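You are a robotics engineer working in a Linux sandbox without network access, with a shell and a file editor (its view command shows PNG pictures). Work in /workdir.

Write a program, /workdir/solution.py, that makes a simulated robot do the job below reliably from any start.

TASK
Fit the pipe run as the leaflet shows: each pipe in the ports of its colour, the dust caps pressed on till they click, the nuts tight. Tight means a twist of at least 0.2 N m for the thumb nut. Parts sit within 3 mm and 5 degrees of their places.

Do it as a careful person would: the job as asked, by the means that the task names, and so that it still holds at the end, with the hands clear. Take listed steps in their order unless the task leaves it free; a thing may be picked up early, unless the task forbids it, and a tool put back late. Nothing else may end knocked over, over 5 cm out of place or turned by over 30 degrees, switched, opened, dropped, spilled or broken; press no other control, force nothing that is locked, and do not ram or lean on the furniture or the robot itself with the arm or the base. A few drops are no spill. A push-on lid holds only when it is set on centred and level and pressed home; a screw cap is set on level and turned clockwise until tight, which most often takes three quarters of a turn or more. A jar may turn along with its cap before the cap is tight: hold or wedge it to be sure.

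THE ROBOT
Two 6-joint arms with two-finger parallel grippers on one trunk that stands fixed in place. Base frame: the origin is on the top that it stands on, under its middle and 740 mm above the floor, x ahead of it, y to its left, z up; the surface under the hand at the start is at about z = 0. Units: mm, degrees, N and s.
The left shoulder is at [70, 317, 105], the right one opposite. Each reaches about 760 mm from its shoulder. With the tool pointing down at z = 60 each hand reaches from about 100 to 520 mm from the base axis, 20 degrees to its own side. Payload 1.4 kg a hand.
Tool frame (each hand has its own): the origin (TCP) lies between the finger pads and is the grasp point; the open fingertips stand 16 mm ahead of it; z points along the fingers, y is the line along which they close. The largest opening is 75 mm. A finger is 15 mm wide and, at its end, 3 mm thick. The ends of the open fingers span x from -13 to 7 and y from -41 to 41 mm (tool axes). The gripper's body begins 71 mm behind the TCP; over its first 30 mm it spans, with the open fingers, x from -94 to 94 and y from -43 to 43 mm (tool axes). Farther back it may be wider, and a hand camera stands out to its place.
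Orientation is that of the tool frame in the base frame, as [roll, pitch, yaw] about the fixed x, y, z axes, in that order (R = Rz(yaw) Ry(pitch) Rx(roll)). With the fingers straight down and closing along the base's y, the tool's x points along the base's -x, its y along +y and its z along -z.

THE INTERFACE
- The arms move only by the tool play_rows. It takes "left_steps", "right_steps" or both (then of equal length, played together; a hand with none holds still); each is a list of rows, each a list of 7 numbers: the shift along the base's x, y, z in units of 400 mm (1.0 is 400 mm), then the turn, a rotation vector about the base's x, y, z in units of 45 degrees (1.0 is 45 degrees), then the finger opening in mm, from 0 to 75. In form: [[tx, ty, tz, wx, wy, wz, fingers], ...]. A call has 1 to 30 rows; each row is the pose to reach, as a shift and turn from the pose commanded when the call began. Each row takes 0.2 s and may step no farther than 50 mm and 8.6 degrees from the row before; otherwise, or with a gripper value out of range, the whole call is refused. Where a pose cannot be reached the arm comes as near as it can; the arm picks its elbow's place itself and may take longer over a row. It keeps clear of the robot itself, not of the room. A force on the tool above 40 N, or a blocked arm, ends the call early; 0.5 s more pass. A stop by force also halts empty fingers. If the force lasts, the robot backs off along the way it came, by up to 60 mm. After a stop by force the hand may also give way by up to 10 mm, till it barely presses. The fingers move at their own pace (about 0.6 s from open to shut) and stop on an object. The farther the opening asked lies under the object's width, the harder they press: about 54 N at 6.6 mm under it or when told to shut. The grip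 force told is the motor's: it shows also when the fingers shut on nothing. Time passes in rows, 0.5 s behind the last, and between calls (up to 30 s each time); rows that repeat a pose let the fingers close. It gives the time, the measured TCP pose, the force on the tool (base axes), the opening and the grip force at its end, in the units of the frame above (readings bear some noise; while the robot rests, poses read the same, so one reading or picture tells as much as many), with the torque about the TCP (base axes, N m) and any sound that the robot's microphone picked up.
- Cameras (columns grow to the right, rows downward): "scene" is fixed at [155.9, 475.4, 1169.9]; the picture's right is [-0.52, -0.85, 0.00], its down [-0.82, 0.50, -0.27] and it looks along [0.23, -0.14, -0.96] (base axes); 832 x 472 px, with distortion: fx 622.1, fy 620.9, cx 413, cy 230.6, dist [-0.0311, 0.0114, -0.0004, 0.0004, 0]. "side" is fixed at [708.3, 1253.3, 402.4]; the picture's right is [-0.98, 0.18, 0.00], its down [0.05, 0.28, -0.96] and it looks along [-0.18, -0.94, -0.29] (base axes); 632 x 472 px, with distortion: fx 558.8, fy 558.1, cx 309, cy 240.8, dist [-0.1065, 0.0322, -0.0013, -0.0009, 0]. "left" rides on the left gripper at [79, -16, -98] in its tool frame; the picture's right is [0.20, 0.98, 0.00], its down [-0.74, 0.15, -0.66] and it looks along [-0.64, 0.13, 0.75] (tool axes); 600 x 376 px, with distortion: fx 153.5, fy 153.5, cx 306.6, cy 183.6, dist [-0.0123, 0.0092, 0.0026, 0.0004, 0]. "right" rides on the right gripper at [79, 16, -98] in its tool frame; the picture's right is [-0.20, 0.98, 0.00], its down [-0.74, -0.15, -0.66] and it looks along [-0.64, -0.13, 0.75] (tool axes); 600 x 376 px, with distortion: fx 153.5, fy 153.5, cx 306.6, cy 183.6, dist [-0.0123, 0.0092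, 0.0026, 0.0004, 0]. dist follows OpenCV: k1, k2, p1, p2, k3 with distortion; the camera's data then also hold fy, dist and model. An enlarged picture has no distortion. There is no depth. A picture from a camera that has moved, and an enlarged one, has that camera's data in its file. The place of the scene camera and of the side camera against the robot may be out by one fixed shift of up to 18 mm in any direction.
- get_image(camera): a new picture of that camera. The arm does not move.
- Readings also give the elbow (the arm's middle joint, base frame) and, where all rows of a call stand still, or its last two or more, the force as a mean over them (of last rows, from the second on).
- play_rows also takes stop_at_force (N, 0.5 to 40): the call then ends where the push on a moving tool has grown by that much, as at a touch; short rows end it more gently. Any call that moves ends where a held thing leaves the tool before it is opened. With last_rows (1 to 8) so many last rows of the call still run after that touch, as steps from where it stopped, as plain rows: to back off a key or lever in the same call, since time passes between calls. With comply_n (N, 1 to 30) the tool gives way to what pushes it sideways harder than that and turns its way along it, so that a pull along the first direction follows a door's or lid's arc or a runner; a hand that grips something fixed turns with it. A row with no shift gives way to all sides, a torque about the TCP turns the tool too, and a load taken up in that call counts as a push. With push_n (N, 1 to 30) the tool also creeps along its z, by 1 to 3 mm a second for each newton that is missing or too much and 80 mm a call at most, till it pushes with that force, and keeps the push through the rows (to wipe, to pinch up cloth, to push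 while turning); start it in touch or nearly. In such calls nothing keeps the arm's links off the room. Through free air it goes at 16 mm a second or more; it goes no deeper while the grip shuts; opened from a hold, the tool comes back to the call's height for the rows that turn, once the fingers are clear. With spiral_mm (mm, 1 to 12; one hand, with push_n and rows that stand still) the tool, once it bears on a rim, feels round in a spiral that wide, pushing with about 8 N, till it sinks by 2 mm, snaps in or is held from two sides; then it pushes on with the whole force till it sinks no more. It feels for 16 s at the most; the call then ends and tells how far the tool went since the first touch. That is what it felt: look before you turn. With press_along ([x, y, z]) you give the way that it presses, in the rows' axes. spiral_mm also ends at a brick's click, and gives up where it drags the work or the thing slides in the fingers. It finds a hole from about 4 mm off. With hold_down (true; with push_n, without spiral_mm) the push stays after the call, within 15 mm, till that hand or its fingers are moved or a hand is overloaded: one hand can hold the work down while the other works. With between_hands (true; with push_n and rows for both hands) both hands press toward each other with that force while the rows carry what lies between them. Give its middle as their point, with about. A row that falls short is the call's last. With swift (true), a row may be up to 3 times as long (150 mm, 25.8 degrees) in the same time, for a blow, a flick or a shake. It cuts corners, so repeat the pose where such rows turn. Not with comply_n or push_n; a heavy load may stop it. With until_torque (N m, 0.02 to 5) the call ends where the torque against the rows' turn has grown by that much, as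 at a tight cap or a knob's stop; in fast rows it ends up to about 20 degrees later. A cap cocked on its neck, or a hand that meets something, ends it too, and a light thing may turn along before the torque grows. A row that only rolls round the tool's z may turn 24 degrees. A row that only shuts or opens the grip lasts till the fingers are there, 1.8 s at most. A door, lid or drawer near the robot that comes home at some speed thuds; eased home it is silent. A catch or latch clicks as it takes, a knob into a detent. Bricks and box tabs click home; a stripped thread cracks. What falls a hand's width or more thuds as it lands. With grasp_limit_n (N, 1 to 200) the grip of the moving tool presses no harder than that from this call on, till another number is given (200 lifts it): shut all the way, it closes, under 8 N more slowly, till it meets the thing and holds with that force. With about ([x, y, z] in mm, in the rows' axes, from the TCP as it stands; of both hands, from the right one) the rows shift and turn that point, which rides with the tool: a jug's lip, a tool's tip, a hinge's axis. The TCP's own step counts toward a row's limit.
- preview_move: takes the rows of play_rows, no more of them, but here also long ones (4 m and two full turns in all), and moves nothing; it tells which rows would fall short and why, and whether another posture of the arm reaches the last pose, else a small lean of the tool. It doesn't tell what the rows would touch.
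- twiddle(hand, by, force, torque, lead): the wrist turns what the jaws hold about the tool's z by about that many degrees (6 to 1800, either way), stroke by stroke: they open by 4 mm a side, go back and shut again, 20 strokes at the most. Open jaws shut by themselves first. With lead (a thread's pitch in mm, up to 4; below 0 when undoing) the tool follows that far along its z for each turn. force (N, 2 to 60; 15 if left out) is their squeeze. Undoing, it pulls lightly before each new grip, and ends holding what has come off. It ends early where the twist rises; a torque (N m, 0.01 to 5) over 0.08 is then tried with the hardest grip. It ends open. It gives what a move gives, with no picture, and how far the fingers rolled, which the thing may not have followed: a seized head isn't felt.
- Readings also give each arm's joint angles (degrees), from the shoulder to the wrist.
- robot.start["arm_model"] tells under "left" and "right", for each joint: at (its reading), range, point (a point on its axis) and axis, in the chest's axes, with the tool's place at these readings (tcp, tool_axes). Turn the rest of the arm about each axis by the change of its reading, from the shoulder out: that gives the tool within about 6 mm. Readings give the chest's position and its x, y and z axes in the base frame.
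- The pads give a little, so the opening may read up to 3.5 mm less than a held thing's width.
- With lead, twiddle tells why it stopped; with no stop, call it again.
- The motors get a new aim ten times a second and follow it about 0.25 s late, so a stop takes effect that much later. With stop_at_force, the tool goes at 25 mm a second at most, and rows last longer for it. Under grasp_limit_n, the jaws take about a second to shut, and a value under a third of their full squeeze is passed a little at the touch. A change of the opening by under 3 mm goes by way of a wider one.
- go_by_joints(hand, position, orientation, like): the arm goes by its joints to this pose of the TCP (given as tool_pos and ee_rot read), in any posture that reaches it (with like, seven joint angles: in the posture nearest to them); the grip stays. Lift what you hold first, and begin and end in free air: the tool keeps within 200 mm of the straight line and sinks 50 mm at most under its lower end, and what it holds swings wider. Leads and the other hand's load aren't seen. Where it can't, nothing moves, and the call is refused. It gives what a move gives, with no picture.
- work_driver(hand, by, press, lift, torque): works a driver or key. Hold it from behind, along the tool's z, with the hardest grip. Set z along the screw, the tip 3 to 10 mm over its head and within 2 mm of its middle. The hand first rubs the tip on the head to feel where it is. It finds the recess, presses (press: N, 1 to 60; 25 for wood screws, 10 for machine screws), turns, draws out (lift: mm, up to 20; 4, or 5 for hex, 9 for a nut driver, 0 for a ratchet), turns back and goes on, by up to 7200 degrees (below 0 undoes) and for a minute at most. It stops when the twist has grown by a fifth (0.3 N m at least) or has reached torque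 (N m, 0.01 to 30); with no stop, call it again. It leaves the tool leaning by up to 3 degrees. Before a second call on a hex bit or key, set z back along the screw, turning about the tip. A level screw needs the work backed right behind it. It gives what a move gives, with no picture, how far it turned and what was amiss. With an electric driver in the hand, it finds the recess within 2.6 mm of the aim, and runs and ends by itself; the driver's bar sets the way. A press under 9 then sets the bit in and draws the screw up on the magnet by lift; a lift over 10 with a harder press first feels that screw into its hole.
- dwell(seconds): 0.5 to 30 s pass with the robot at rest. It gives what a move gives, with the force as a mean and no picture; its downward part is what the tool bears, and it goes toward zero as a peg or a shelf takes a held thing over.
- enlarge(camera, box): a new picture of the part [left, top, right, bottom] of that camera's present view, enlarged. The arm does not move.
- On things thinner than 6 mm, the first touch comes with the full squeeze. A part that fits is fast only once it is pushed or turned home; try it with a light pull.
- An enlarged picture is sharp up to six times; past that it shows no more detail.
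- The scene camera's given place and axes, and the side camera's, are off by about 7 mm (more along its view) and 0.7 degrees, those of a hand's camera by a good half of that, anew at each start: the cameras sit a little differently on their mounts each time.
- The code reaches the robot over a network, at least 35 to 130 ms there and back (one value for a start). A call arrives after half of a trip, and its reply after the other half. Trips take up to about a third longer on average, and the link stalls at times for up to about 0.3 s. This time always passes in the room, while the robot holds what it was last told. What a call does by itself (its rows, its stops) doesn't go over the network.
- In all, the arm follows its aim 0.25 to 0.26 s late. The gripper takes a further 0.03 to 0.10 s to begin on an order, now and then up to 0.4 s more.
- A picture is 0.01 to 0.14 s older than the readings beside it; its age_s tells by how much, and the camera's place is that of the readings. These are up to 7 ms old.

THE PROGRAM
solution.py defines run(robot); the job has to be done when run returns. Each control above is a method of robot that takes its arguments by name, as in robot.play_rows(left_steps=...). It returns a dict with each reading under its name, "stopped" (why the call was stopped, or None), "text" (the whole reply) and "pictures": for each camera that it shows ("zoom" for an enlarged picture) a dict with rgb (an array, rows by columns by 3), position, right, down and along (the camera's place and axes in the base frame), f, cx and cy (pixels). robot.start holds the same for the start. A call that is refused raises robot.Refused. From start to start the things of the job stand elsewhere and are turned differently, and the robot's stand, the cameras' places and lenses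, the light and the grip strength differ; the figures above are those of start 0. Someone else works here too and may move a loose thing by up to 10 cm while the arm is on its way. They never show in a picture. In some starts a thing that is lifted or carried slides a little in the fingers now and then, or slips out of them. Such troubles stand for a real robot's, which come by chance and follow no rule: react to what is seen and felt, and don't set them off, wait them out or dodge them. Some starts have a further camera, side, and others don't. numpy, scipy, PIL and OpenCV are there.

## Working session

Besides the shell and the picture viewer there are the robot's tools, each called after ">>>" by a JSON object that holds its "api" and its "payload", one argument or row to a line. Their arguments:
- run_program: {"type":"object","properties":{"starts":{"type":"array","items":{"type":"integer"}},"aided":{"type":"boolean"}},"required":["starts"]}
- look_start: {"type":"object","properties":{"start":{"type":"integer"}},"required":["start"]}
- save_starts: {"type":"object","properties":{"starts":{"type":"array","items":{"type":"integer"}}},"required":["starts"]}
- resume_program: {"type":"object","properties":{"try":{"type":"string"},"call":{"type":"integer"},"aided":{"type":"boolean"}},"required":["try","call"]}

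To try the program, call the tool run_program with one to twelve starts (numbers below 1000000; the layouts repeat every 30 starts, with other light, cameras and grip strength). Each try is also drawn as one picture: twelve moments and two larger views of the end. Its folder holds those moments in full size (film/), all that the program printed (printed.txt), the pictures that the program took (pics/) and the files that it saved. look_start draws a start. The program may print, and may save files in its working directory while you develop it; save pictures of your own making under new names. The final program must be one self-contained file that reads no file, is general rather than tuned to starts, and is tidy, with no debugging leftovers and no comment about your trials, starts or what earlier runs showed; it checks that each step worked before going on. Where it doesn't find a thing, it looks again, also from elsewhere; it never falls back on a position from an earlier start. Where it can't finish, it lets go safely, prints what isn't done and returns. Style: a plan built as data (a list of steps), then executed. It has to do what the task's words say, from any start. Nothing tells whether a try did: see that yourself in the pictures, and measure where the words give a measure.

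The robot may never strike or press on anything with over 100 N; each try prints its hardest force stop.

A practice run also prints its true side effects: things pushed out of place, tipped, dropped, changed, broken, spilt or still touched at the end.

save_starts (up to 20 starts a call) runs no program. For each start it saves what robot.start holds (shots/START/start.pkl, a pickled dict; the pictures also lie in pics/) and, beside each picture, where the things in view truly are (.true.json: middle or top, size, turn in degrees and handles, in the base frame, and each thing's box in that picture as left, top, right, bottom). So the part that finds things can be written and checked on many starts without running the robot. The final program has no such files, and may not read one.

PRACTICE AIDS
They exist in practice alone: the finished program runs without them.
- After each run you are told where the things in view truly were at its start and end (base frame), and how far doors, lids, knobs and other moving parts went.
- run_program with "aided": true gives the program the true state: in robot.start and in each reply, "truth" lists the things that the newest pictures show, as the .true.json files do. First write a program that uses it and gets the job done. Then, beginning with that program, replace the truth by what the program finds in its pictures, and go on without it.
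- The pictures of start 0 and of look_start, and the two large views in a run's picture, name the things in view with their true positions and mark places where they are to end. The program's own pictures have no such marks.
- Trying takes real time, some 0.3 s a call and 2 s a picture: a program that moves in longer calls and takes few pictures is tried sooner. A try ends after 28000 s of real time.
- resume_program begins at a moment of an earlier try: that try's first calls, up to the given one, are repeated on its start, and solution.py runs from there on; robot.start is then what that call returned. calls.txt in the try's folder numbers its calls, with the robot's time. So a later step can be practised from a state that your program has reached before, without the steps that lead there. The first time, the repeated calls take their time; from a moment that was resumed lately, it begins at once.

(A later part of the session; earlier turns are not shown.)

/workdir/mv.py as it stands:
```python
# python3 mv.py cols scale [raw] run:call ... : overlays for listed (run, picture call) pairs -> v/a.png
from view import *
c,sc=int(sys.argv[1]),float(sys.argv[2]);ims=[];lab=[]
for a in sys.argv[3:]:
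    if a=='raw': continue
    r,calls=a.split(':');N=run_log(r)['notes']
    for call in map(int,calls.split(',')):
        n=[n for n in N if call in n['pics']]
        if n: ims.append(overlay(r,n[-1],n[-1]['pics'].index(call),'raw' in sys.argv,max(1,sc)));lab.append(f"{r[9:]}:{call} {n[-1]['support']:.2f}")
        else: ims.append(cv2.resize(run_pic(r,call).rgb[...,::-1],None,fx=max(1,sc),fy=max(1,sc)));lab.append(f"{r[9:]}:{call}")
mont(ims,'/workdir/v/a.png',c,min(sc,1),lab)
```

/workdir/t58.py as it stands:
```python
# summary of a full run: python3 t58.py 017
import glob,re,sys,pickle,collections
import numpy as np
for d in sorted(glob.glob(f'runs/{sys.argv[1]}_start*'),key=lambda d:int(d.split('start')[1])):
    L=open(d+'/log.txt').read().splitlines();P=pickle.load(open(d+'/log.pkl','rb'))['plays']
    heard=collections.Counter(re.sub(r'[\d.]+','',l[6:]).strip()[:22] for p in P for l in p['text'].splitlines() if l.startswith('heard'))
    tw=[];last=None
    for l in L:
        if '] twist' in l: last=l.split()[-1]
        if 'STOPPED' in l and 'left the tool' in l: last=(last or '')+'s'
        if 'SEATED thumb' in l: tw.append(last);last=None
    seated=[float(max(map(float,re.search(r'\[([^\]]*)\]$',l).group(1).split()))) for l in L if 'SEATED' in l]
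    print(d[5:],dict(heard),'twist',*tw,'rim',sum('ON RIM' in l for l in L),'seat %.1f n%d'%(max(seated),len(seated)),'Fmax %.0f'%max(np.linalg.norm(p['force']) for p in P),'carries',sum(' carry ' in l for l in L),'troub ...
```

```bash
cd /workdir; python3 t58.py 018; grep -n "TROUBLE\|STOPPED" runs/018_start*/log.txt | grep -v "left the tool" | cut -c10-190
```

```text
018_start0 {'snap': 4} twist rim 0 seat 1.3 n13 Fmax 24 carries 18 troubles 7
018_start2 {'snap': 4} twist 0.53 0.41 0.55 0.53 rim 0 seat 1.4 n19 Fmax 16 carries 21 troubles 2
018_start5 {'snap': 4} twist 0.51 0.44 0.51 0.53 rim 0 seat 1.1 n20 Fmax 27 carries 21 troubles 1
018_start7 {'snap': 4} twist 0.54 0.52 0.55 0.56 rim 0 seat 1.3 n19 Fmax 16 carries 24 troubles 3
018_start8 {'snap': 4} twist 0.52 0.51 0.51 0.53 rim 1 seat 1.5 n19 Fmax 17 carries 23 troubles 4
018_start9 {'snap': 4, 'pop': 1} twist 0.50 0.49 0.49 0.51 rim 4 seat 1.3 n19 Fmax 15 carries 22 troubles 2
018_start10 {'snap': 4} twist rim 1 seat 1.3 n15 Fmax 26 carries 15 troubles 3
018_start11 {'snap': 4} twist 0.52 0.52 0.55 0.55 rim 4 seat 1.2 n19 Fmax 15 carries 22 troubles 1
018_start12 {'snap': 4} twist 0.55 0.53 0.54 0.55 rim 0 seat 1.4 n19 Fmax 16 carries 21 troubles 1
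018_start19 {'snap': 4} twist 0.52 0.57 0.54 0.53 rim 3 seat 1.9 n19 Fmax 15 carries 20 troubles 1
018_start30 {'snap': 5, 'pop': 1} twist 0.52 0.50 0.53 0.54 rim 1 seat 9.1 n20 Fmax 15 carries 24 troubles 2
018_start39 {'snap': 4} twist 0.52 0.53 0.54 0.52 rim 0 seat 0.8 n20 Fmax 26 carries 27 troubles 5
start0/log.txt:185:[189 225s] STOPPED None [ 0.8 -2.7  1.5] 31.30 ["hed as far as the arm can: row 1 (row 1: the arm would meet the robot's body; short by 4.0 mm and 0.0 degrees)"]
start0/log.txt:186:[190 226s] TROUBLE Trouble the left arm was stopped: it came too near the robot itself
start0/log.txt:201:[219 311s] STOPPED None [ 1.  -0.1  3.6] 31.60 ["d as far as the arm can: row 23 (row 23: the arm would meet the robot's body; short by 3.0 mm and 7.0 degrees)"]
start0/log.txt:202:[220 312s] TROUBLE Trouble the left arm was stopped: it came too near the robot itself
start0/log.txt:381:[441 675s] TROUBLE Trouble something is in the way of the fingers at the blue pipe
start0/log.txt:631:[753 1127s] TROUBLE Lost the green pipe is not where it was
start0/log.txt:681:[893 1367s] TROUBLE Trouble no green pipe was found
start0/log.txt:707:[962 1492s] TROUBLE Trouble no green pipe was found
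start0/log.txt:733:[1029 1607s] TROUBLE Trouble no green pipe was found
start10/log.txt:628:[675 882s] TROUBLE Trouble no way found to bring the cream block to its place
start10/log.txt:635:[676 882s] TROUBLE Trouble no way found to bring the cream block to its place
start10/log.txt:642:[677 882s] TROUBLE Trouble no way found to bring the cream block to its place
start12/log.txt:93:[80 110s] TROUBLE Lost the dust cap is not where it was
start19/log.txt:462:[527 701s] TROUBLE Lost the brown block slipped out
start19/log.txt:727:[856 1267s] STOPPED None [ 1.2 -0.7  0.5] 40.60 ["as the arm can: row 1 (row 1: the arm can't take that pose from this posture; short by 0.0 mm and 5.0 degrees)"
start19/log.txt:804:[980 1551s] STOPPED None [1.1 0.6 0. ] 40.10 ["as the arm can: row 1 (row 1: the arm can't take that pose from this posture; short by 0.0 mm and 4.0 degrees)"]
start19/log.txt:874:[1086 1811s] STOPPED None [0.1 0.9 0.1] 39.60 ["as the arm can: row 1 (row 1: the arm can't take that pose from this posture; short by 0.0 mm and 4.0 degrees)"]
start19/log.txt:941:[1189 2065s] STOPPED None [-0.3 -0.2  1. ] 39.40 ["as the arm can: row 1 (row 1: the arm can't take that pose from this posture; short by 0.0 mm and 3.0 degrees)
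start2/log.txt:778:[894 1425s] TROUBLE Lost the thumb nut is not where it was
start2/log.txt:886:[1067 1849s] STOPPED None [-0.9  1.2 -3.6] 39.90 ['ar as the arm can: row 14 (row 14: joint 4 at its end (1 is at the shoulder); short by 3.0 mm and 3.0 degrees)'
start2/log.txt:887:[1069 1850s] TROUBLE nut a move of the right arm was refused: row 1 steps farther than a row can; nothing moved
start30/log.txt:126:[133 147s] TROUBLE Trouble the dust cap sits badly in the fingers
start30/log.txt:246:[285 390s] STOPPED None [ 2.1 -1.8  2.7] 31.90 ["hed as far as the arm can: row 2 (row 2: the arm would meet the robot's body; short by 9.0 mm and 0.0 degrees)"]
start30/log.txt:247:[286 391s] TROUBLE Trouble the left arm was stopped: it came too near the robot itself
start39/log.txt:323:[384 530s] TROUBLE Lost the blue pipe is not where it was
start39/log.txt:339:[419 595s] TROUBLE Lost the blue pipe slipped out
start39/log.txt:865:[1150 1980s] TROUBLE Trouble something is in the way of the fingers at the thumb nut
start5/log.txt:841:[1025 1775s] STOPPED None [ 0.6 -2.6  1.5] 39.70 ["hed as far as the arm can: row 2 (row 2: the arm would meet the robot's body; short by 8.0 mm and 0.0 degrees)"
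start5/log.txt:842:[1026 1776s] TROUBLE Trouble the right arm was stopped: it came too near the robot itself
start7/log.txt:520:[590 784s] TROUBLE Trouble the green pipe sits badly in the fingers
start7/log.txt:817:[998 1610s] TROUBLE Lost the thumb nut is not where it was
start8/log.txt:230:[271 408s] TROUBLE Lost the black block is not where it was
start8/log.txt:362:[425 640s] TROUBLE Trouble the red pipe sits badly in the fingers
start8/log.txt:544:[642 963s] TROUBLE Lost the green pipe slipped out
start8/log.txt:831:[1030 1788s] TROUBLE Lost the thumb nut slipped out
start9/log.txt:213:[242 328s] TROUBLE Lost the black block is not where it was
start9/log.txt:440:[505 730s] TROUBLE Trouble the blue pipe sits badly in the fingers
```

```bash
cd /workdir && sed -n '622,682p' runs/018_start0/log.txt | cut -c1-200; echo ======; sed -n '615,645p' runs/018_start10/log.txt | cut -c1-200
```

```text
[743 1112s] press 10 [-0.74  1.04  0.86 -0.81  1.36 -5.77] F [-0.8 -0.4 12.6] push 8.82 ['heard: snap']
[747 1116s] correct l base plate pic [747] ok sup 0.66 n 475 moved [-0.6 -0.1 -0.1  0.1  0.   0.1] at [497. 336.   0.]
[748 1116s] correct l purple pipe pic [748] ok sup 0.62 n 116 moved [ 0.3 -1.4  0.1  0.   0.3  0. ] at [508. 324.  82.]
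[748 1116s] SEATED purple pipe [ 0.77 -0.49]
[748 1116s] SNAP 12 green pipe
[748 1116s] plan green pipe 0 direct left inf first (green pipe left 14.66)
[748 1116s] carry green pipe left 0 [ 78.75 -19.95 -16.74] [-80.85  -6.3    1.11] from [801. 588.  59.] to [355. -33.  63.] tilt 0.00
[753 1127s] shows green pipe (0.44 1.00) (0.15 1.00)
[753 1127s] correct l green pipe pic [753] NO sup 0.64 n 124 moved [ 1.3  4.2  2.8 -0.  -1.2  0.9] at [797. 586.  62.]
[753 1127s] TROUBLE Lost the green pipe is not where it was
[759 1138s] correct l base plate pic [759] ok sup 0.63 n 348 moved [ 0.7 -1.1 -0.4 -0.1 -0.1  0.1] at [495. 335.  -0.]
[761 1138s] leads green pipe [877. 614.]0.43
[761 1138s] examine green pipe [877. 614.   7.] pics [] NONE
[763 1140s] correct l base plate pic [763] ok sup 0.60 n 502 moved [-0.4 -3.2 -0.8 -0.3 -0.1  0.1] at [494. 338.  -1.]
[764 1140s] leads green pipe 
[767 1151s] correct l base plate pic [767] ok sup 0.67 n 632 moved [ 0.9  0.8  0.7 -0.   0.1 -0.2] at [496. 334.   1.]
[769 1151s] leads green pipe [852. 634.]0.37 [903. 584.]0.38
[771 1154s] correct l base plate pic [771] ok sup 0.63 n 694 moved [ 2.4  2.4  0.5  0.  -0.2 -0.5] at [496. 332.   1.]
[773 1154s] leads green pipe [866. 630.]0.49
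[775 1157s] correct l base plate pic [775] ok sup 0.64 n 600 moved [ 3.   2.1 -0.1  0.  -0.2 -0.3] at [496. 332.   0.]
[776 1157s] leads green pipe [790. 694.]0.15
[776 1157s] examine green pipe [790. 694.   7.] pics [] NONE
[780 1168s] leads green pipe [843. 641.]0.18
[786 1177s] leads green pipe [855. 648.]0.25
[789 1179s] leads green pipe 
[793 1188s] leads green pipe 
[798 1196s] leads green pipe 
[802 1207s] correct r base plate pic [802] ok sup 0.44 n 523 moved [  7.8 -22.8  26.1  -1.6   1.3   0.3] at [475. 346.  26.]
[805 1207s] leads green pipe [927. 638.]0.39
[810 1224s] correct l base plate pic [810] ok sup 0.53 n 558 moved [-0.8 -4.8 -1.1 -0.4 -0.2  0.2] at [493. 339.  -1.]
[813 1224s] leads green pipe 
[816 1226s] leads green pipe 
[822 1247s] correct r base plate pic [822] ok sup 0.54 n 297 moved [  9.    3.7 -22.7   0.2  -1.7  -0.3] at [492. 326. -22.]
[824 1247s] leads green pipe 
[829 1264s] correct l base plate pic [829] ok sup 0.68 n 639 moved [ 1.2 -0.1 -0.3 -0.1 -0.1 -0.2] at [495. 333.  -0.]
[831 1264s] leads green pipe [835. 648.]0.34 [893. 590.]0.48
[831 1264s] examine green pipe [893. 590.   7.] pics [] NONE
[831 1264s] examine green pipe [835. 648.   7.] pics [] NONE
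[833 1268s] correct l base plate pic [833] ok sup 0.68 n 591 moved [-0.1  0.1  1.4 -0.   0.1 -0.1] at [497. 333.   2.]
[834 1268s] leads green pipe [795. 691.]0.16
[834 1268s] examine green pipe [795. 691.   7.] pics [] NONE
[836 1272s] correct l base plate pic [836] ok sup 0.63 n 746 moved [ 1.7 -1.2 -0.9 -0.2 -0.3 -0.1] at [494. 333.  -1.]
[838 1272s] leads green pipe [875. 617.]0.44
[841 1282s] correct l base plate pic [841] ok sup 0.59 n 287 moved [ 0.3 -2.4 -1.  -0.2 -0.   0.1] at [494. 335.  -1.]
[843 1282s] leads green pipe [862. 626.]0.38
[846 1284s] leads green pipe [858. 625.]0.16
[848 1287s] correct l base plate pic [848] ok sup 0.59 n 498 moved [ 0.5 -2.9 -0.2 -0.3 -0.   0. ] at [494. 335.  -0.]
[849 1287s] leads green pipe 
[855 1297s] leads green pipe [841. 656.]0.26
[858 1299s] leads green pipe 
[862 1307s] leads green pipe 
[867 1315s] leads green pipe 
[871 1327s] correct r base plate pic [871] ok sup 0.69 n 418 moved [-0.2  0.6  1.   0.2  0.1  0.1] at [497. 333.   1.]
[874 1327s] leads green pipe [929. 628.]0.35
[879 1343s] correct l base plate pic [879] ok sup 0.57 n 540 moved [-0.3 -3.7 -0.8 -0.2 -0.2  0.3] at [494. 336.  -1.]
[882 1343s] leads green pipe 
[885 1346s] leads green pipe 
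[891 1367s] correct r base plate pic [891] ok sup 0.67 n 395 moved [-0.5  1.   0.8  0.2  0.1 -0.3] at [497. 333.   1.]
[893 1367s] leads green pipe 
[893 1367s] TROUBLE Trouble no green pipe was found
[899 1383s] correct l base plate pic [899] ok sup 0.67 n 628 moved [ 1.  -1.1 -0.9 -0.2 -0.  -0.2] at [495. 333.  -1.]
======
[668 874s] lower [-1.28 -0.14  2.3  -1.28  0.08  1.73] push -10.83
[669 876s] press 3 [-1.47 -0.39  1.35 -1.48  0.07  0.72] F [1.  0.9 4.5] push 1.98 ['heard: snap']
[670 877s] press 6 [-1.32 -0.31 -0.03 -1.32  0.15 -0.54] F [-0.1 -0.7  7.7] push 4.96 ['heard: snap']
[674 882s] correct r base plate pic [674] ok sup 0.47 n 409 moved [-0.3 -0.1  0.4 -0.1  0.1 -0. ] at [ 294. -222.    1.]
[675 882s] correct r cream block pic [675] ok sup 0.51 n 160 moved [-0.2 -0.5 -0.8 -0.2 -0.6  0. ] at [ 294. -178.   81.]
[675 882s] SEATED cream block [-1.36 -0.3 ]
[675 882s] SNAP 14 cream block
[675 882s] plan cream block 0 direct left inf first None
[675 882s] plan cream block 1 direct left inf first None
[675 882s] plan cream block 2 direct left inf first None
[675 882s] plan cream block 3 direct left inf first None
[675 882s] plan cream block 4 direct left inf first None
[675 882s] plan cream block 5 direct left inf first None
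[675 882s] TROUBLE Trouble no way found to bring the cream block to its place
[676 882s] plan cream block 0 direct left inf first None
[676 882s] plan cream block 1 direct left inf first None
[676 882s] plan cream block 2 direct left inf first None
[676 882s] plan cream block 3 direct left inf first None
[676 882s] plan cream block 4 direct left inf first None
[676 882s] plan cream block 5 direct left inf first None
[676 882s] TROUBLE Trouble no way found to bring the cream block to its place
[677 882s] plan cream block 0 direct left inf first None
[677 882s] plan cream block 1 direct left inf first None
[677 882s] plan cream block 2 direct left inf first None
[677 882s] plan cream block 3 direct left inf first None
[677 882s] plan cream block 4 direct left inf first None
[677 882s] plan cream block 5 direct left inf first None
[677 882s] TROUBLE Trouble no way found to bring the cream block to its place
```

```bash
cd /workdir && cat src/g_see.py src/e_space.py
```

```text
# ---------------------------------------------------------------- looking

SCAN_POSTURES = np.array([(-25, 85, 85, 45, -100), (-25, 85, 85, -45, 100)], float)
QUARTERS = [(0, 0, 300, 188), (300, 0, 600, 188), (0, 188, 300, 376), (300, 188, 600, 376)]
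FINGER_WINDOW = (210, 120, 410, 246)


def resting_spread(kind, T, shift, yaw, scale=1.0):
    """How a thing that rests at about this pose may lie, with its terms scaled. A pipe may stand in the tray or astride the plate."""
    standing = kind.stand and tilt_of(T) < 30
    return kind.lying(T, spread_of(shift, shift, *((8, 2.5, 4) if standing else (0.3, 0.1, 0.1)), yaw) * scale)


class Lookout:
    """Moves the arms about and looks at things with the hand cameras."""

    def __init__(self, robot, kinds):
        self.arms = [Arm(robot, hand) for hand in SIDE]
        self.scene = Scene(self.arms)
        self.fixture, self.tray, self.leaflet = (Thing(kind, np.eye(4)) for kind in (FIXTURE, TRAY, LEAFLET))
        self.parts = [Thing(kind, np.eye(4)) for kind in kinds]
        self.chance = np.random.default_rng(0)

    def held_by(self, arm):
        return next((thing for thing in self.scene.things if thing.parent is arm), None)

    def travel(self, arm, q):
        """Takes the arm to these readings by a free way, once the other arm is at rest."""
        for other in self.arms:
            if other is not arm and np.abs(other.q - other.rest).max() > 3:
                self.go_round(other, other.rest)
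        self.go_round(arm, q)

    def reaches(self, arm, q):
        """Takes the arm to a viewpoint that it can do without, and tells whether it got there."""
        try:
            self.travel(arm, q)
        except Trouble as trouble:
            dbg("TROUBLE viewpoint", trouble)  #dbg
            return False
        return True

    def go_round(self, arm, q):
        held = self.held_by(arm)
        load = None if held is None else place_balls(held.pose, held.kind.balls)
        space = Space(self.scene, arm, arm.width, load=load)
        out, into = space.gate(arm.q), space.gate(q)
        way = space.route(out, into)
        if out is not arm.q:
            arm.follow([out], SLOW)
        arm.follow(way)
        if into is not q:
            arm.follow([q], SLOW)

    def share_of(self, arm, picture, points, colour, but=None):
        """How far the picture shows this colour at those of the points that nothing hides, and how many of them these are."""
        camera = arm.camera()
        uv, rays = picture.pixels(place(inv(camera), points)), points - camera[:3, 3]
        depth = cast(self.scene.in_view(arm, but), camera[:3, 3], unit(rays))[0]
        seen = picture.inside(uv) & (depth > np.linalg.norm(rays, axis=1) - 3)
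        like = likeness(sample(picture.rgb, uv[None])[0] * arm.gain, colour)
        return (like * seen).sum() / max(1, seen.sum()), seen.mean()

    def shows(self, arm, picture, thing, T):
        """Whether the thing's colour fills its outline at this pose, and ends there."""
        kind = thing.kind
        if kind.colour is None:
            return True
        for colour in np.outer(kind.shades, kind.colour):
            within, around = (self.share_of(arm, picture, kind.lifted(T, p), colour, thing) for p in (kind.inner, kind.outer))
            dbg("shows", kind.name, within, around)  #dbg
            if within[1] > 0.3 and within[0] - around[0] > 0.3:
                return True
        return False

    def snap(self, arm, thing, points=None):
        """A close picture of the thing, or of these points, wide enough for what is uncertain."""
        self.scene.drift(arm)
        H = self.scene.sensitivity(arm, thing)
        slack = 2 + 2 * np.sqrt(np.trace((H @ self.scene.cover @ H.T)[:3, :3]) / 3)
        return arm.picture(arm.window(thing.kind.around(thing.where(), slack) if points is None else points))

    def correct(self, arm, thing, picture, least=0.4, sure=0.0):
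        """Corrects what is known by how the picture shows the thing, and tells whether it does.

        The edges' support must reach least. Where it is less than sure, the colour must be right too."""
        fit = self.scene.measure(arm, thing, picture)
        seen = fit.support >= least and fit.count >= 8 and (fit.support >= sure or self.shows(arm, picture, thing, fit.pose))
        dbg_fit("correct", self, arm, thing, [picture], fit, seen)  #dbg
        if seen:
            self.scene.accept(arm, thing, fit)
        return seen

    def check_camera(self, arm):
        """Finds how the camera sits on its mount, from the fingers' outline."""
        for opening in (OPEN, 20.0):
            arm.set_grip(opening)
            fingers = Thing(Kind("fingers", gripper_solids(arm.width)), np.eye(4), arm)
            if not self.correct(arm, fingers, arm.picture(FINGER_WINDOW), 0.3):
                raise Trouble(f"the {arm.hand} camera does not show the fingers")

    def wide_view(self, arm, windows):
        self.scene.drift(arm)
        pictures = [arm.picture(window) for window in windows]
        gains = [gain for gain in (picture.white_gain() for picture in pictures) if gain is not None]
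        if gains:
            arm.gain = np.median(gains, 0)
        return pictures

    def sightings(self, arm, pictures, kind, count):
        """Poses at which a thing of this kind seems to stand, leaving out what is known to be something else."""
        beneath = (FIXTURE, TRAY, ROOM) if kind.stand else (ROOM,)
        known = [(t.kind.solids, t.where()) for t in self.scene.things if t.kind not in beneath and (t.kind is not kind or t.parent)]
        masks = [p.uncovered(arm.camera(), known + self.scene.robot_solids(arm)) for p in pictures]
        return match_pattern(pictures, masks, arm.camera(), arm.gain, kind, count)

    def identify(self, arm, thing, T):
        """Looks closely at a pose where the thing seems to stand, and notes it there if it does."""
        kind = thing.kind
        picture = arm.picture(arm.window(kind.around(T, 14)))
        views = [self.scene.view(arm, picture)]
        spread = resting_spread(kind, T, 4, 2.5) + spread_of(0, 0, 1, 0.3, 0.3, 0) * (60 if kind is FIXTURE else 6)
        if kind is FIXTURE:
            fits = [fit_body(views, kind.solids, T @ half, spread) for half in kind.turns]
            colours = [self.port_colours(arm, picture, fit.pose) for fit in fits]
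            fit, seen = fits[np.argmax(colours)], max(colours) > 0.1 + 2 * min(colours)
        else:
            fit = fit_body(views, kind.solids, T, spread)
            seen = self.shows(arm, picture, thing, fit.pose)
            if seen and kind.stand:
                legs = fit_details(views, kind.solids[LEGS], kind.solids, fit.pose)
                dbg("legs", legs.support, legs.count)  #dbg
                seen = legs.support > 0.3 and (legs.count > 13 or fit.support > 0.7) and place(fit.pose, kind.tips)[:, 2].min() > -12
        seen = seen and fit.support > 0.4 and fit.count > 10
        dbg_fit("identify", self, arm, thing, [picture], fit, seen, T)  #dbg
        if seen:
            upright = flat_pose(*fit.pose[:2, 3], kind.stand, yaw_of(fit.pose))
            self.scene.put(thing, upright, None, resting_spread(kind, upright, 40, 10))
            self.scene.accept(arm, thing, self.scene.measure(arm, thing, picture, start=fit.pose))
        return seen

    def port_colours(self, arm, picture, T):
        """How well the rings around the ports have their colours with the plate at this pose."""
        shares = []
        for colour, (x, y) in PORTS.items():
            points = np.vstack([np.c_[ring(9.4) + (end * x, y), np.full(12, PORT_TOP + 0.3)] for end in (-1, 1)])
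            shares.append(self.share_of(arm, picture, place(T, points), RGB[colour])[0])
        dbg("ports", np.array(shares))  #dbg
        return np.mean(shares)

    def find_fixture(self):
        """Looks all round with the arms drawn in, since the walls are not known until the base plate is."""
        starts = [arm.q[0] for arm in self.arms]
        for swing in (0, -45, 45, -90, 90):
            for arm, start in zip(self.arms, starts):
                for posture in SCAN_POSTURES:
                    arm.follow([np.r_[np.clip(start + swing * SIDE[arm.hand], -120, 120), posture]])
                    arm.rest = arm.q
                    pictures = self.wide_view(arm, [(0, 0, 600, 376)])
                    if any(self.identify(arm, self.fixture, T) for T in self.sightings(arm, pictures, FIXTURE, 2)):
                        return
        raise Trouble("the base plate was not found")

    def get_bearings(self):
        for arm in self.arms:
            arm.anchor()
            arm.follow([np.r_[arm.q[0], HOME[1:]]])
            arm.rest = arm.q
            self.check_camera(arm)
        self.find_fixture()
        leaning = carry_over(inv(pose(R=LEAFLET_PLACE[:3, :3])))
        self.scene.put(Thing(ROOM, np.eye(4)), np.eye(4), self.fixture, np.zeros((6, 6)))
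        self.scene.put(self.tray, TRAY_PLACE, self.fixture, spread_of(5, 5, 0.3, 0.1, 0.1, 1))
        self.scene.put(self.leaflet, LEAFLET_PLACE, self.fixture, leaning @ spread_of(28, 16, 1, 0.7, 0.1, 4) @ leaning.T)
        for arm in self.arms:
            space = Space(self.scene, arm, OPEN)
            rest = max((np.r_[outward * SIDE[arm.hand], posture] for posture in REST_POSTURES for outward in (90, 60, 120)), key=space.gap)
            arm.follow(space.route(arm.q, rest))
            arm.rest = rest

    def viewpoints(self, points):
        """Free scanning postures of both arms, each with how well it shows each of the points and in which quarter."""
        tall = [(t.kind.solids, t.where()) for t in (self.leaflet,)]
        found = []
        for arm in self.arms:
            space = Space(self.scene, arm, arm.width)
            for q in (np.r_[base, posture] for base in range(-100, 101, 25) for posture in SCAN_POSTURES):
                if space.gap(q) > 20:
                    camera = arm.camera(q)
                    uv, rays = arm.lens.pixels(place(inv(camera), points)), points - camera[:3, 3]
                    free = arm.lens.uncovered(camera, tall + self.scene.robot_solids(arm, q))
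                    free = sample(cv2.erode(free, np.ones((13, 13)), borderValue=0), uv[None])[0]
                    quality = free * np.clip((-unit(rays)[:, 2] - 0.55) / 0.3, 0, 1)
                    found.append((arm, q, quality, (uv[:, 0] > 300) + 2 * (uv[:, 1] > 188)))
        return found

    def on_bench(self, point):
        x, y, _ = place(inv(self.fixture.where()), point)
        return np.abs(BENCH_AREA - (x, y)).sum(1).min() < 30

    def spot(self, arm, pictures):
        """Finds those of the missing parts that these pictures show."""
        for kind in dict.fromkeys(part.kind for part in sorted(self.missing(), key=lambda part: -part.kind.high[0])):
            alike = [part for part in self.parts if part.kind is kind]
            poses = [T for T in self.sightings(arm, pictures, kind, len(alike) + 2) if self.on_bench(T[:3, 3])]
            known = [part.where()[:2, 3] for part in alike if part in self.scene.things]
            pairs = sorted((np.linalg.norm(T[:2, 3] - at), i, j) for i, T in enumerate(poses) for j, at in enumerate(known))
            matched = {}
            for distance, i, j in pairs:
                if distance < 40 and i not in matched and j not in matched.values():
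                    matched[i] = j
            for i, T in enumerate(poses):
                wanted = [part for part in alike if part not in self.scene.things]
                if wanted and i not in matched:
                    self.identify(arm, wanted[0], T)

    def missing(self):
        return [part for part in self.parts if part not in self.scene.things]

    def forget(self, part):
        part.pose, part.parent = part.where(), None
        if part in self.scene.things:
            self.scene.drop(part)

    def scan(self, centre, reach):
        """Looks over the bench from one viewpoint after another, first within reach of centre. Gives the arm and its pictures."""
        points = place(self.fixture.where(), np.c_[BENCH_AREA, np.full(len(BENCH_AREA), 10.0)])
        need = 0.01 + np.exp(-0.5 * (np.linalg.norm(points[:, :2] - centre[:2], axis=1) / reach) ** 2)
        options = self.viewpoints(points)
        for _ in range(min(14, len(options))):
            gains = [need @ quality / (250 + np.abs(q - arm.q).max()) for arm, q, quality, _ in options]
            arm, q, quality, quarter = options.pop(int(np.argmax(gains)))
            if self.reaches(arm, q):
                self.check_furniture(arm)
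                worth = np.bincount(quarter, need * quality, 4)
                yield arm, self.wide_view(arm, [window for window, w in zip(QUARTERS, worth) if w >= 0.06 * worth.max()])
                need *= 1 - 0.85 * quality

    def survey(self):
        """Finds the parts that stand upright. The others are thought to be at the base plate, for want of a better guess."""
        for arm, pictures in self.scan(self.fixture.where()[:3, 3], 500.0):
            self.spot(arm, pictures)
            if not self.missing():
                break
        for part in self.missing():
            part.pose = self.fixture.where()

    def check_furniture(self, arm):
        """Takes a bearing on the base plate, and on the tray and the leaflet the first time that they show well."""
        free = arm.lens.uncovered(arm.camera(), self.scene.robot_solids(arm))
        for thing in (self.fixture, self.tray, self.leaflet):
            uv = arm.lens.pixels(place(inv(arm.camera()), thing.kind.around(thing.where(), 0)))
            if not thing.fitted and sample(free, uv[None]).mean() > 0.6:
                thing.fitted = self.correct(arm, thing, self.snap(arm, thing)) and thing is not self.fixture


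# ---------------------------------------------------------------- keeping clear

POLE = [post(-8, 0, 0, 75, 56), Rod((-8, 0, 0), (-110, 0, 800), 34)]
ARM_FOOT = [box((-33, 43), (-105, 105), (0, 63)), post(0, 0, 0, 145, 53)]
# From the most careful to the boldest: the berth given to the arms' feet, and how much less than usual to what is by the fingers.
CAUTIONS = ((11.0, 0.0), (5.0, 0.0), (-1.0, 0.0), (-8.0, 0.0), (-8.0, 3.0), (-8.0, 6.0))
JOINT_WEIGHTS = np.array([1.0, 1.3, 1.0, 0.6, 0.6, 0.3])


class Obstacles:
    """Boxes and cylinders, from a list of (solids, pose, the berth that they are to be given)."""

    def __init__(self, scene):
        parts = [(T, berth, *solid.bounds()) for solids, T, berth in scene for solid in solids]
        parts = [(T @ inner, half, is_round, berth) for T, berth, inner, half, is_round in parts if half.min() > 0.6]
        self.frames, self.half, self.round, self.berth = (np.array(column) for column in zip(*parts))

    def distances(self, points, rows=slice(None)):
        """From each obstacle to each point."""
        frames, half = self.frames[rows], self.half[rows, None, :]
        local = np.abs((points - frames[:, None, :3, 3]) @ frames[:, :3, :3])
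        is_round = self.round[rows]
        local[is_round, :, 0] = np.hypot(local[is_round, :, 0], local[is_round, :, 1])
        local -= half
        local[is_round, :, 1] = -99
        return np.sqrt((np.maximum(local, 0) ** 2).sum(-1)) + np.minimum(local.max(-1), 0) - self.berth[rows, None]

    def gap(self, balls, enough=25.0):
        """The least gap to any of the balls, if under enough."""
        middle = balls[:, :3].mean(0)
        reach = (np.linalg.norm(balls[:, :3] - middle, axis=1) + balls[:, 3]).max()
        near = np.nonzero(self.distances(middle[None])[:, 0] < reach + enough)[0]
        return min(enough, (self.distances(balls[:, :3], near) - balls[:, 3]).min()) if len(near) else enough


def place_balls(T, balls):
    return np.c_[place(T, balls[:, :3]), balls[:, 3]]


def berth_of(scene, thing):
    """A loose thing is less well known than a fitted one, and a pipe that stands outside the tray topples at a touch."""
    if thing.parent is not None or thing.kind is FIXTURE:
        return 4.0 * (thing.kind is LEAFLET)
    T, trays = thing.where(), [t.where() for t in scene.things if t.kind is TRAY]
    stowed = any((np.abs(place(inv(tray) @ T, thing.kind.tips)[:, :2]) < TRAY.high[:2]).all() for tray in trays)
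    return 9.0 if thing.kind.stand and tilt_of(T) < 30 and not stowed else 2.0


class Space:
    """The room that one arm has while the other rests, with its fingers at some opening and perhaps a load between them."""

    def __init__(self, scene, arm, opening, ignore=(), load=None, caution=CAUTIONS[0]):
        self.arm, (foot_berth, self.leeway) = arm, caution
        around = [(t.kind.solids, t.where(), berth_of(scene, t)) for t in scene.things if t not in ignore and t.parent is not arm]
        around += [(POLE, np.eye(4), 6.0)]
        for each in scene.arms:
            around.append((ARM_FOOT, arm_ends(each.hand, each.terms)[0] @ pose(arm_foot(each.hand)), foot_berth))
            if each is not arm:
                tool = each.where(each.rest)
                balls = np.vstack([each.link_balls(each.rest), place_balls(tool, gripper_balls(each.hand, 0)[-6:])])
                around += [([post(x, y, z - r, z + r, r) for x, y, z, r in balls], np.eye(4), 20.0),
                           ([box((-94, 12), (-50, 50), (-90, 16))], tool, 20.0)]
        self.obstacles = Obstacles(around)
        balls = gripper_balls(arm.hand, opening)
        self.corners = balls[(balls[:, 2] > 15) | (balls[:, 2] < -55)]
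        self.groups = [balls[balls[:, 2] > -20], balls[balls[:, 2] <= -20]] + ([] if load is None else [load])

    def gaps(self, q):
        """The room around the fingers, that around the rest of the arm with its load, and the height over the bench."""
        T, links = self.arm.where(q), self.arm.link_balls(q)
        fingers, *rest = [place_balls(T, balls) for balls in self.groups]
        hand = np.vstack([fingers] + rest)
        own = np.linalg.norm(hand[::3, None, :3] - links[None, :4, :3], axis=-1) - hand[::3, None, 3] - links[:4, 3]
        bulk = min([own.min()] + [self.obstacles.gap(balls) for balls in rest + [links[2:]]])
        return np.array([self.obstacles.gap(fingers) + self.leeway, bulk, (hand[:, 2] - hand[:, 3]).min()])

    def gap(self, q):
        """The room for travel, for which a third of the height over the bench counts."""
        return (self.gaps(q) * (1, 1, 1 / 3)).min() if joint_room(q) > -1 else -99.0

    def open_between(self, a, b, margin):
        steps = self.arm.rows_between(a, b, 22.0, 6.0)[:-1]
        return all(self.gap(q) >= margin for q in steps[len(steps) // 2::-1] + steps[len(steps) // 2 + 1:]) if steps else True

    def gate(self, q):
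        """Readings a little above or behind q at which the arm has room all round, or as much as can be had."""
        T, first = self.arm.where(q), self.gap(q)
        best, most = q, first
        for by in (12, 25, 45, 70):
            for other in self.arm.joints(np.array([raised(T, by), backed(T, by)])):
                if most < 16 and self.gap(other) > most + 2 and self.open_between(q, other, first - 1):
                    best, most = other, self.gap(other)
        return best

    def route(self, start, goal):
        """Joint readings to pass on a short way from start to goal that keeps clear of everything."""
        room = max(2.0, min(self.gap(start), self.gap(goal)) - 1.5)
        for margin in (min(room, 14.0), min(room, 7.0), 2.0):
            way = self.by_stopovers(start, goal, margin) or self.by_trees(start, goal, margin)
            if way:
                return way
        raise Trouble(f"no free way for the {self.arm.hand} arm")

    def stopovers(self, start, goal):
        """Postures raised above the straight way and drawn in toward the arm's foot."""
        hand, found = self.arm.hand, []
        for share in (0.0, 0.5, 1.0):
            q = start + share * (goal - start)
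            T, inward = forward(hand, q), -turn((0, 0, q[0]))[:, 0]
            found += [inverse(hand, shifted(T, up * UP + back * inward)) for up in (25, 55, 95, 150) for back in (0, 70, 160)]
            found.append(np.r_[q[0], HOME[1:5], q[5]])
        return [np.clip(q, JOINT_LOW + 3, JOINT_HIGH - 3) for q in found if np.isfinite(q).all()]

    def by_stopovers(self, start, goal, margin):
        """The straight way if it is free, or else the shortest free one over some stopovers, or None."""
        if self.open_between(start, goal, margin):
            return [goal]
        nodes = np.array([start, goal] + [q for q in self.stopovers(start, goal) if self.gap(q) >= margin + 4])
        lengths, checked = np.linalg.norm((nodes[:, None] - nodes) * JOINT_WEIGHTS, axis=-1) + 4, set()
        for _ in range(60):
            before, way = dijkstra(lengths, indices=0, return_predecessors=True)[1], [1]
            if before[1] < 0:
                break
            while way[0] != 0:
                way.insert(0, before[way[0]])
            for i, j in zip(way, way[1:]):
                if (i, j) not in checked and not self.open_between(nodes[i], nodes[j], margin):
                    lengths[i, j] = lengths[j, i] = np.inf
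                    break
                checked.add((i, j))
            else:
                return list(nodes[way[1:]])
        return None

    def by_trees(self, start, goal, margin):
        """A way found by growing a tree of free ways from each end toward postures drawn at random, or None."""
        chance, likely, trees = np.random.default_rng(0), self.stopovers(start, goal), ([[start]], [[goal]])

        def is_free(q):
            wrist = chain(self.arm.hand, q)[1][4] - arm_foot(self.arm.hand)
            return wrist @ turn((0, 0, q[0]))[:, 0] > 70 and self.gap(q) >= margin + 1

        def grow(tree, target):
            way = min(tree, key=lambda each: np.linalg.norm((each[-1] - target) * JOINT_WEIGHTS))
            tree.append(way + list(itertools.takewhile(is_free, self.arm.rows_between(way[-1], target, 22.0, 6.0)))[-1:])
            return tree[-1][-1]
        for attempt in range(500):
            first, second = trees[::(-1) ** attempt]
            target = likely[chance.integers(len(likely))] + chance.normal(0, (25, 14, 16, 22, 14, 60))
            reached = grow(first, np.clip(target, JOINT_LOW + 6, JOINT_HIGH - 6))
            if np.allclose(grow(second, reached), reached):
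                return self.shortened(trees[0][-1] + trees[1][-1][-2::-1], margin)
        return None

    def shortened(self, way, margin):
        """The readings of a way after its first, without those that can be passed by."""
        if len(way) < 3:
            return way[1:]
        onward = next((k for k in range(len(way) - 1, 1, -1) if self.open_between(way[0], way[k], margin)), 1)
        return [way[onward]] + self.shortened(way[onward:], margin)
```

```bash
cd /workdir && cat t33.py; python3 mv.py 2 1 018_start0:753,761 && grep -n "shows green" runs/018_start0/log.txt | head; grep -h "shows .* pipe" runs/018_start*/log.txt | sed 's/.*shows//' | awk '{print}' | sort | head -70 | column -c 200
```

```text
from dev import *
from mock import Mock
def snap(r,call,s=0):
    S=pickle.load(open(f'/workdir/runs/{r}/log.pkl','rb'))['snaps']
    call=max(c for c in S if c<=call)
    return dbg_load(S[call][1],Counted(Mock(s)))
if __name__=='__main__':
    job=snap('013_start0',55)
    from t19 import true_base
    print(job.fixture.where()[:3,3],yaw_of(job.fixture.where()),true_base(0)[:3,3],yaw_of(true_base(0)),[a.rest for a in job.arms])
    cap=[p for p in job.parts if p.kind is KINDS['cap']][0]
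    for seat in cap_seats():
        P=Planner(job.scene,job.fixture,cap,seat)
        T=job.fixture.where()@seat.pose
        for h in P.ends:
            n0=np.isfinite(h.cost).sum()
            print(T[:3,3],h.space.arm.hand,n0,end=' ')
            if n0:
                G=np.array([min((h.space.gaps(q) for q in h.joints[(slice(None),)+tuple(at)]),key=lambda g:(g+BULK_ALLOWANCE).min()) for at in np.argwhere(np.isfinite(h.cost))])
                print(G[(G+BULK_ALLOWANCE).min(1).argmax()],end='')
            print()
13:[28 39s] shows green pipe (0.98 1.00) (0.00 1.00)
629:[753 1127s] shows green pipe (0.44 1.00) (0.15 1.00)bash: column: command not found
```

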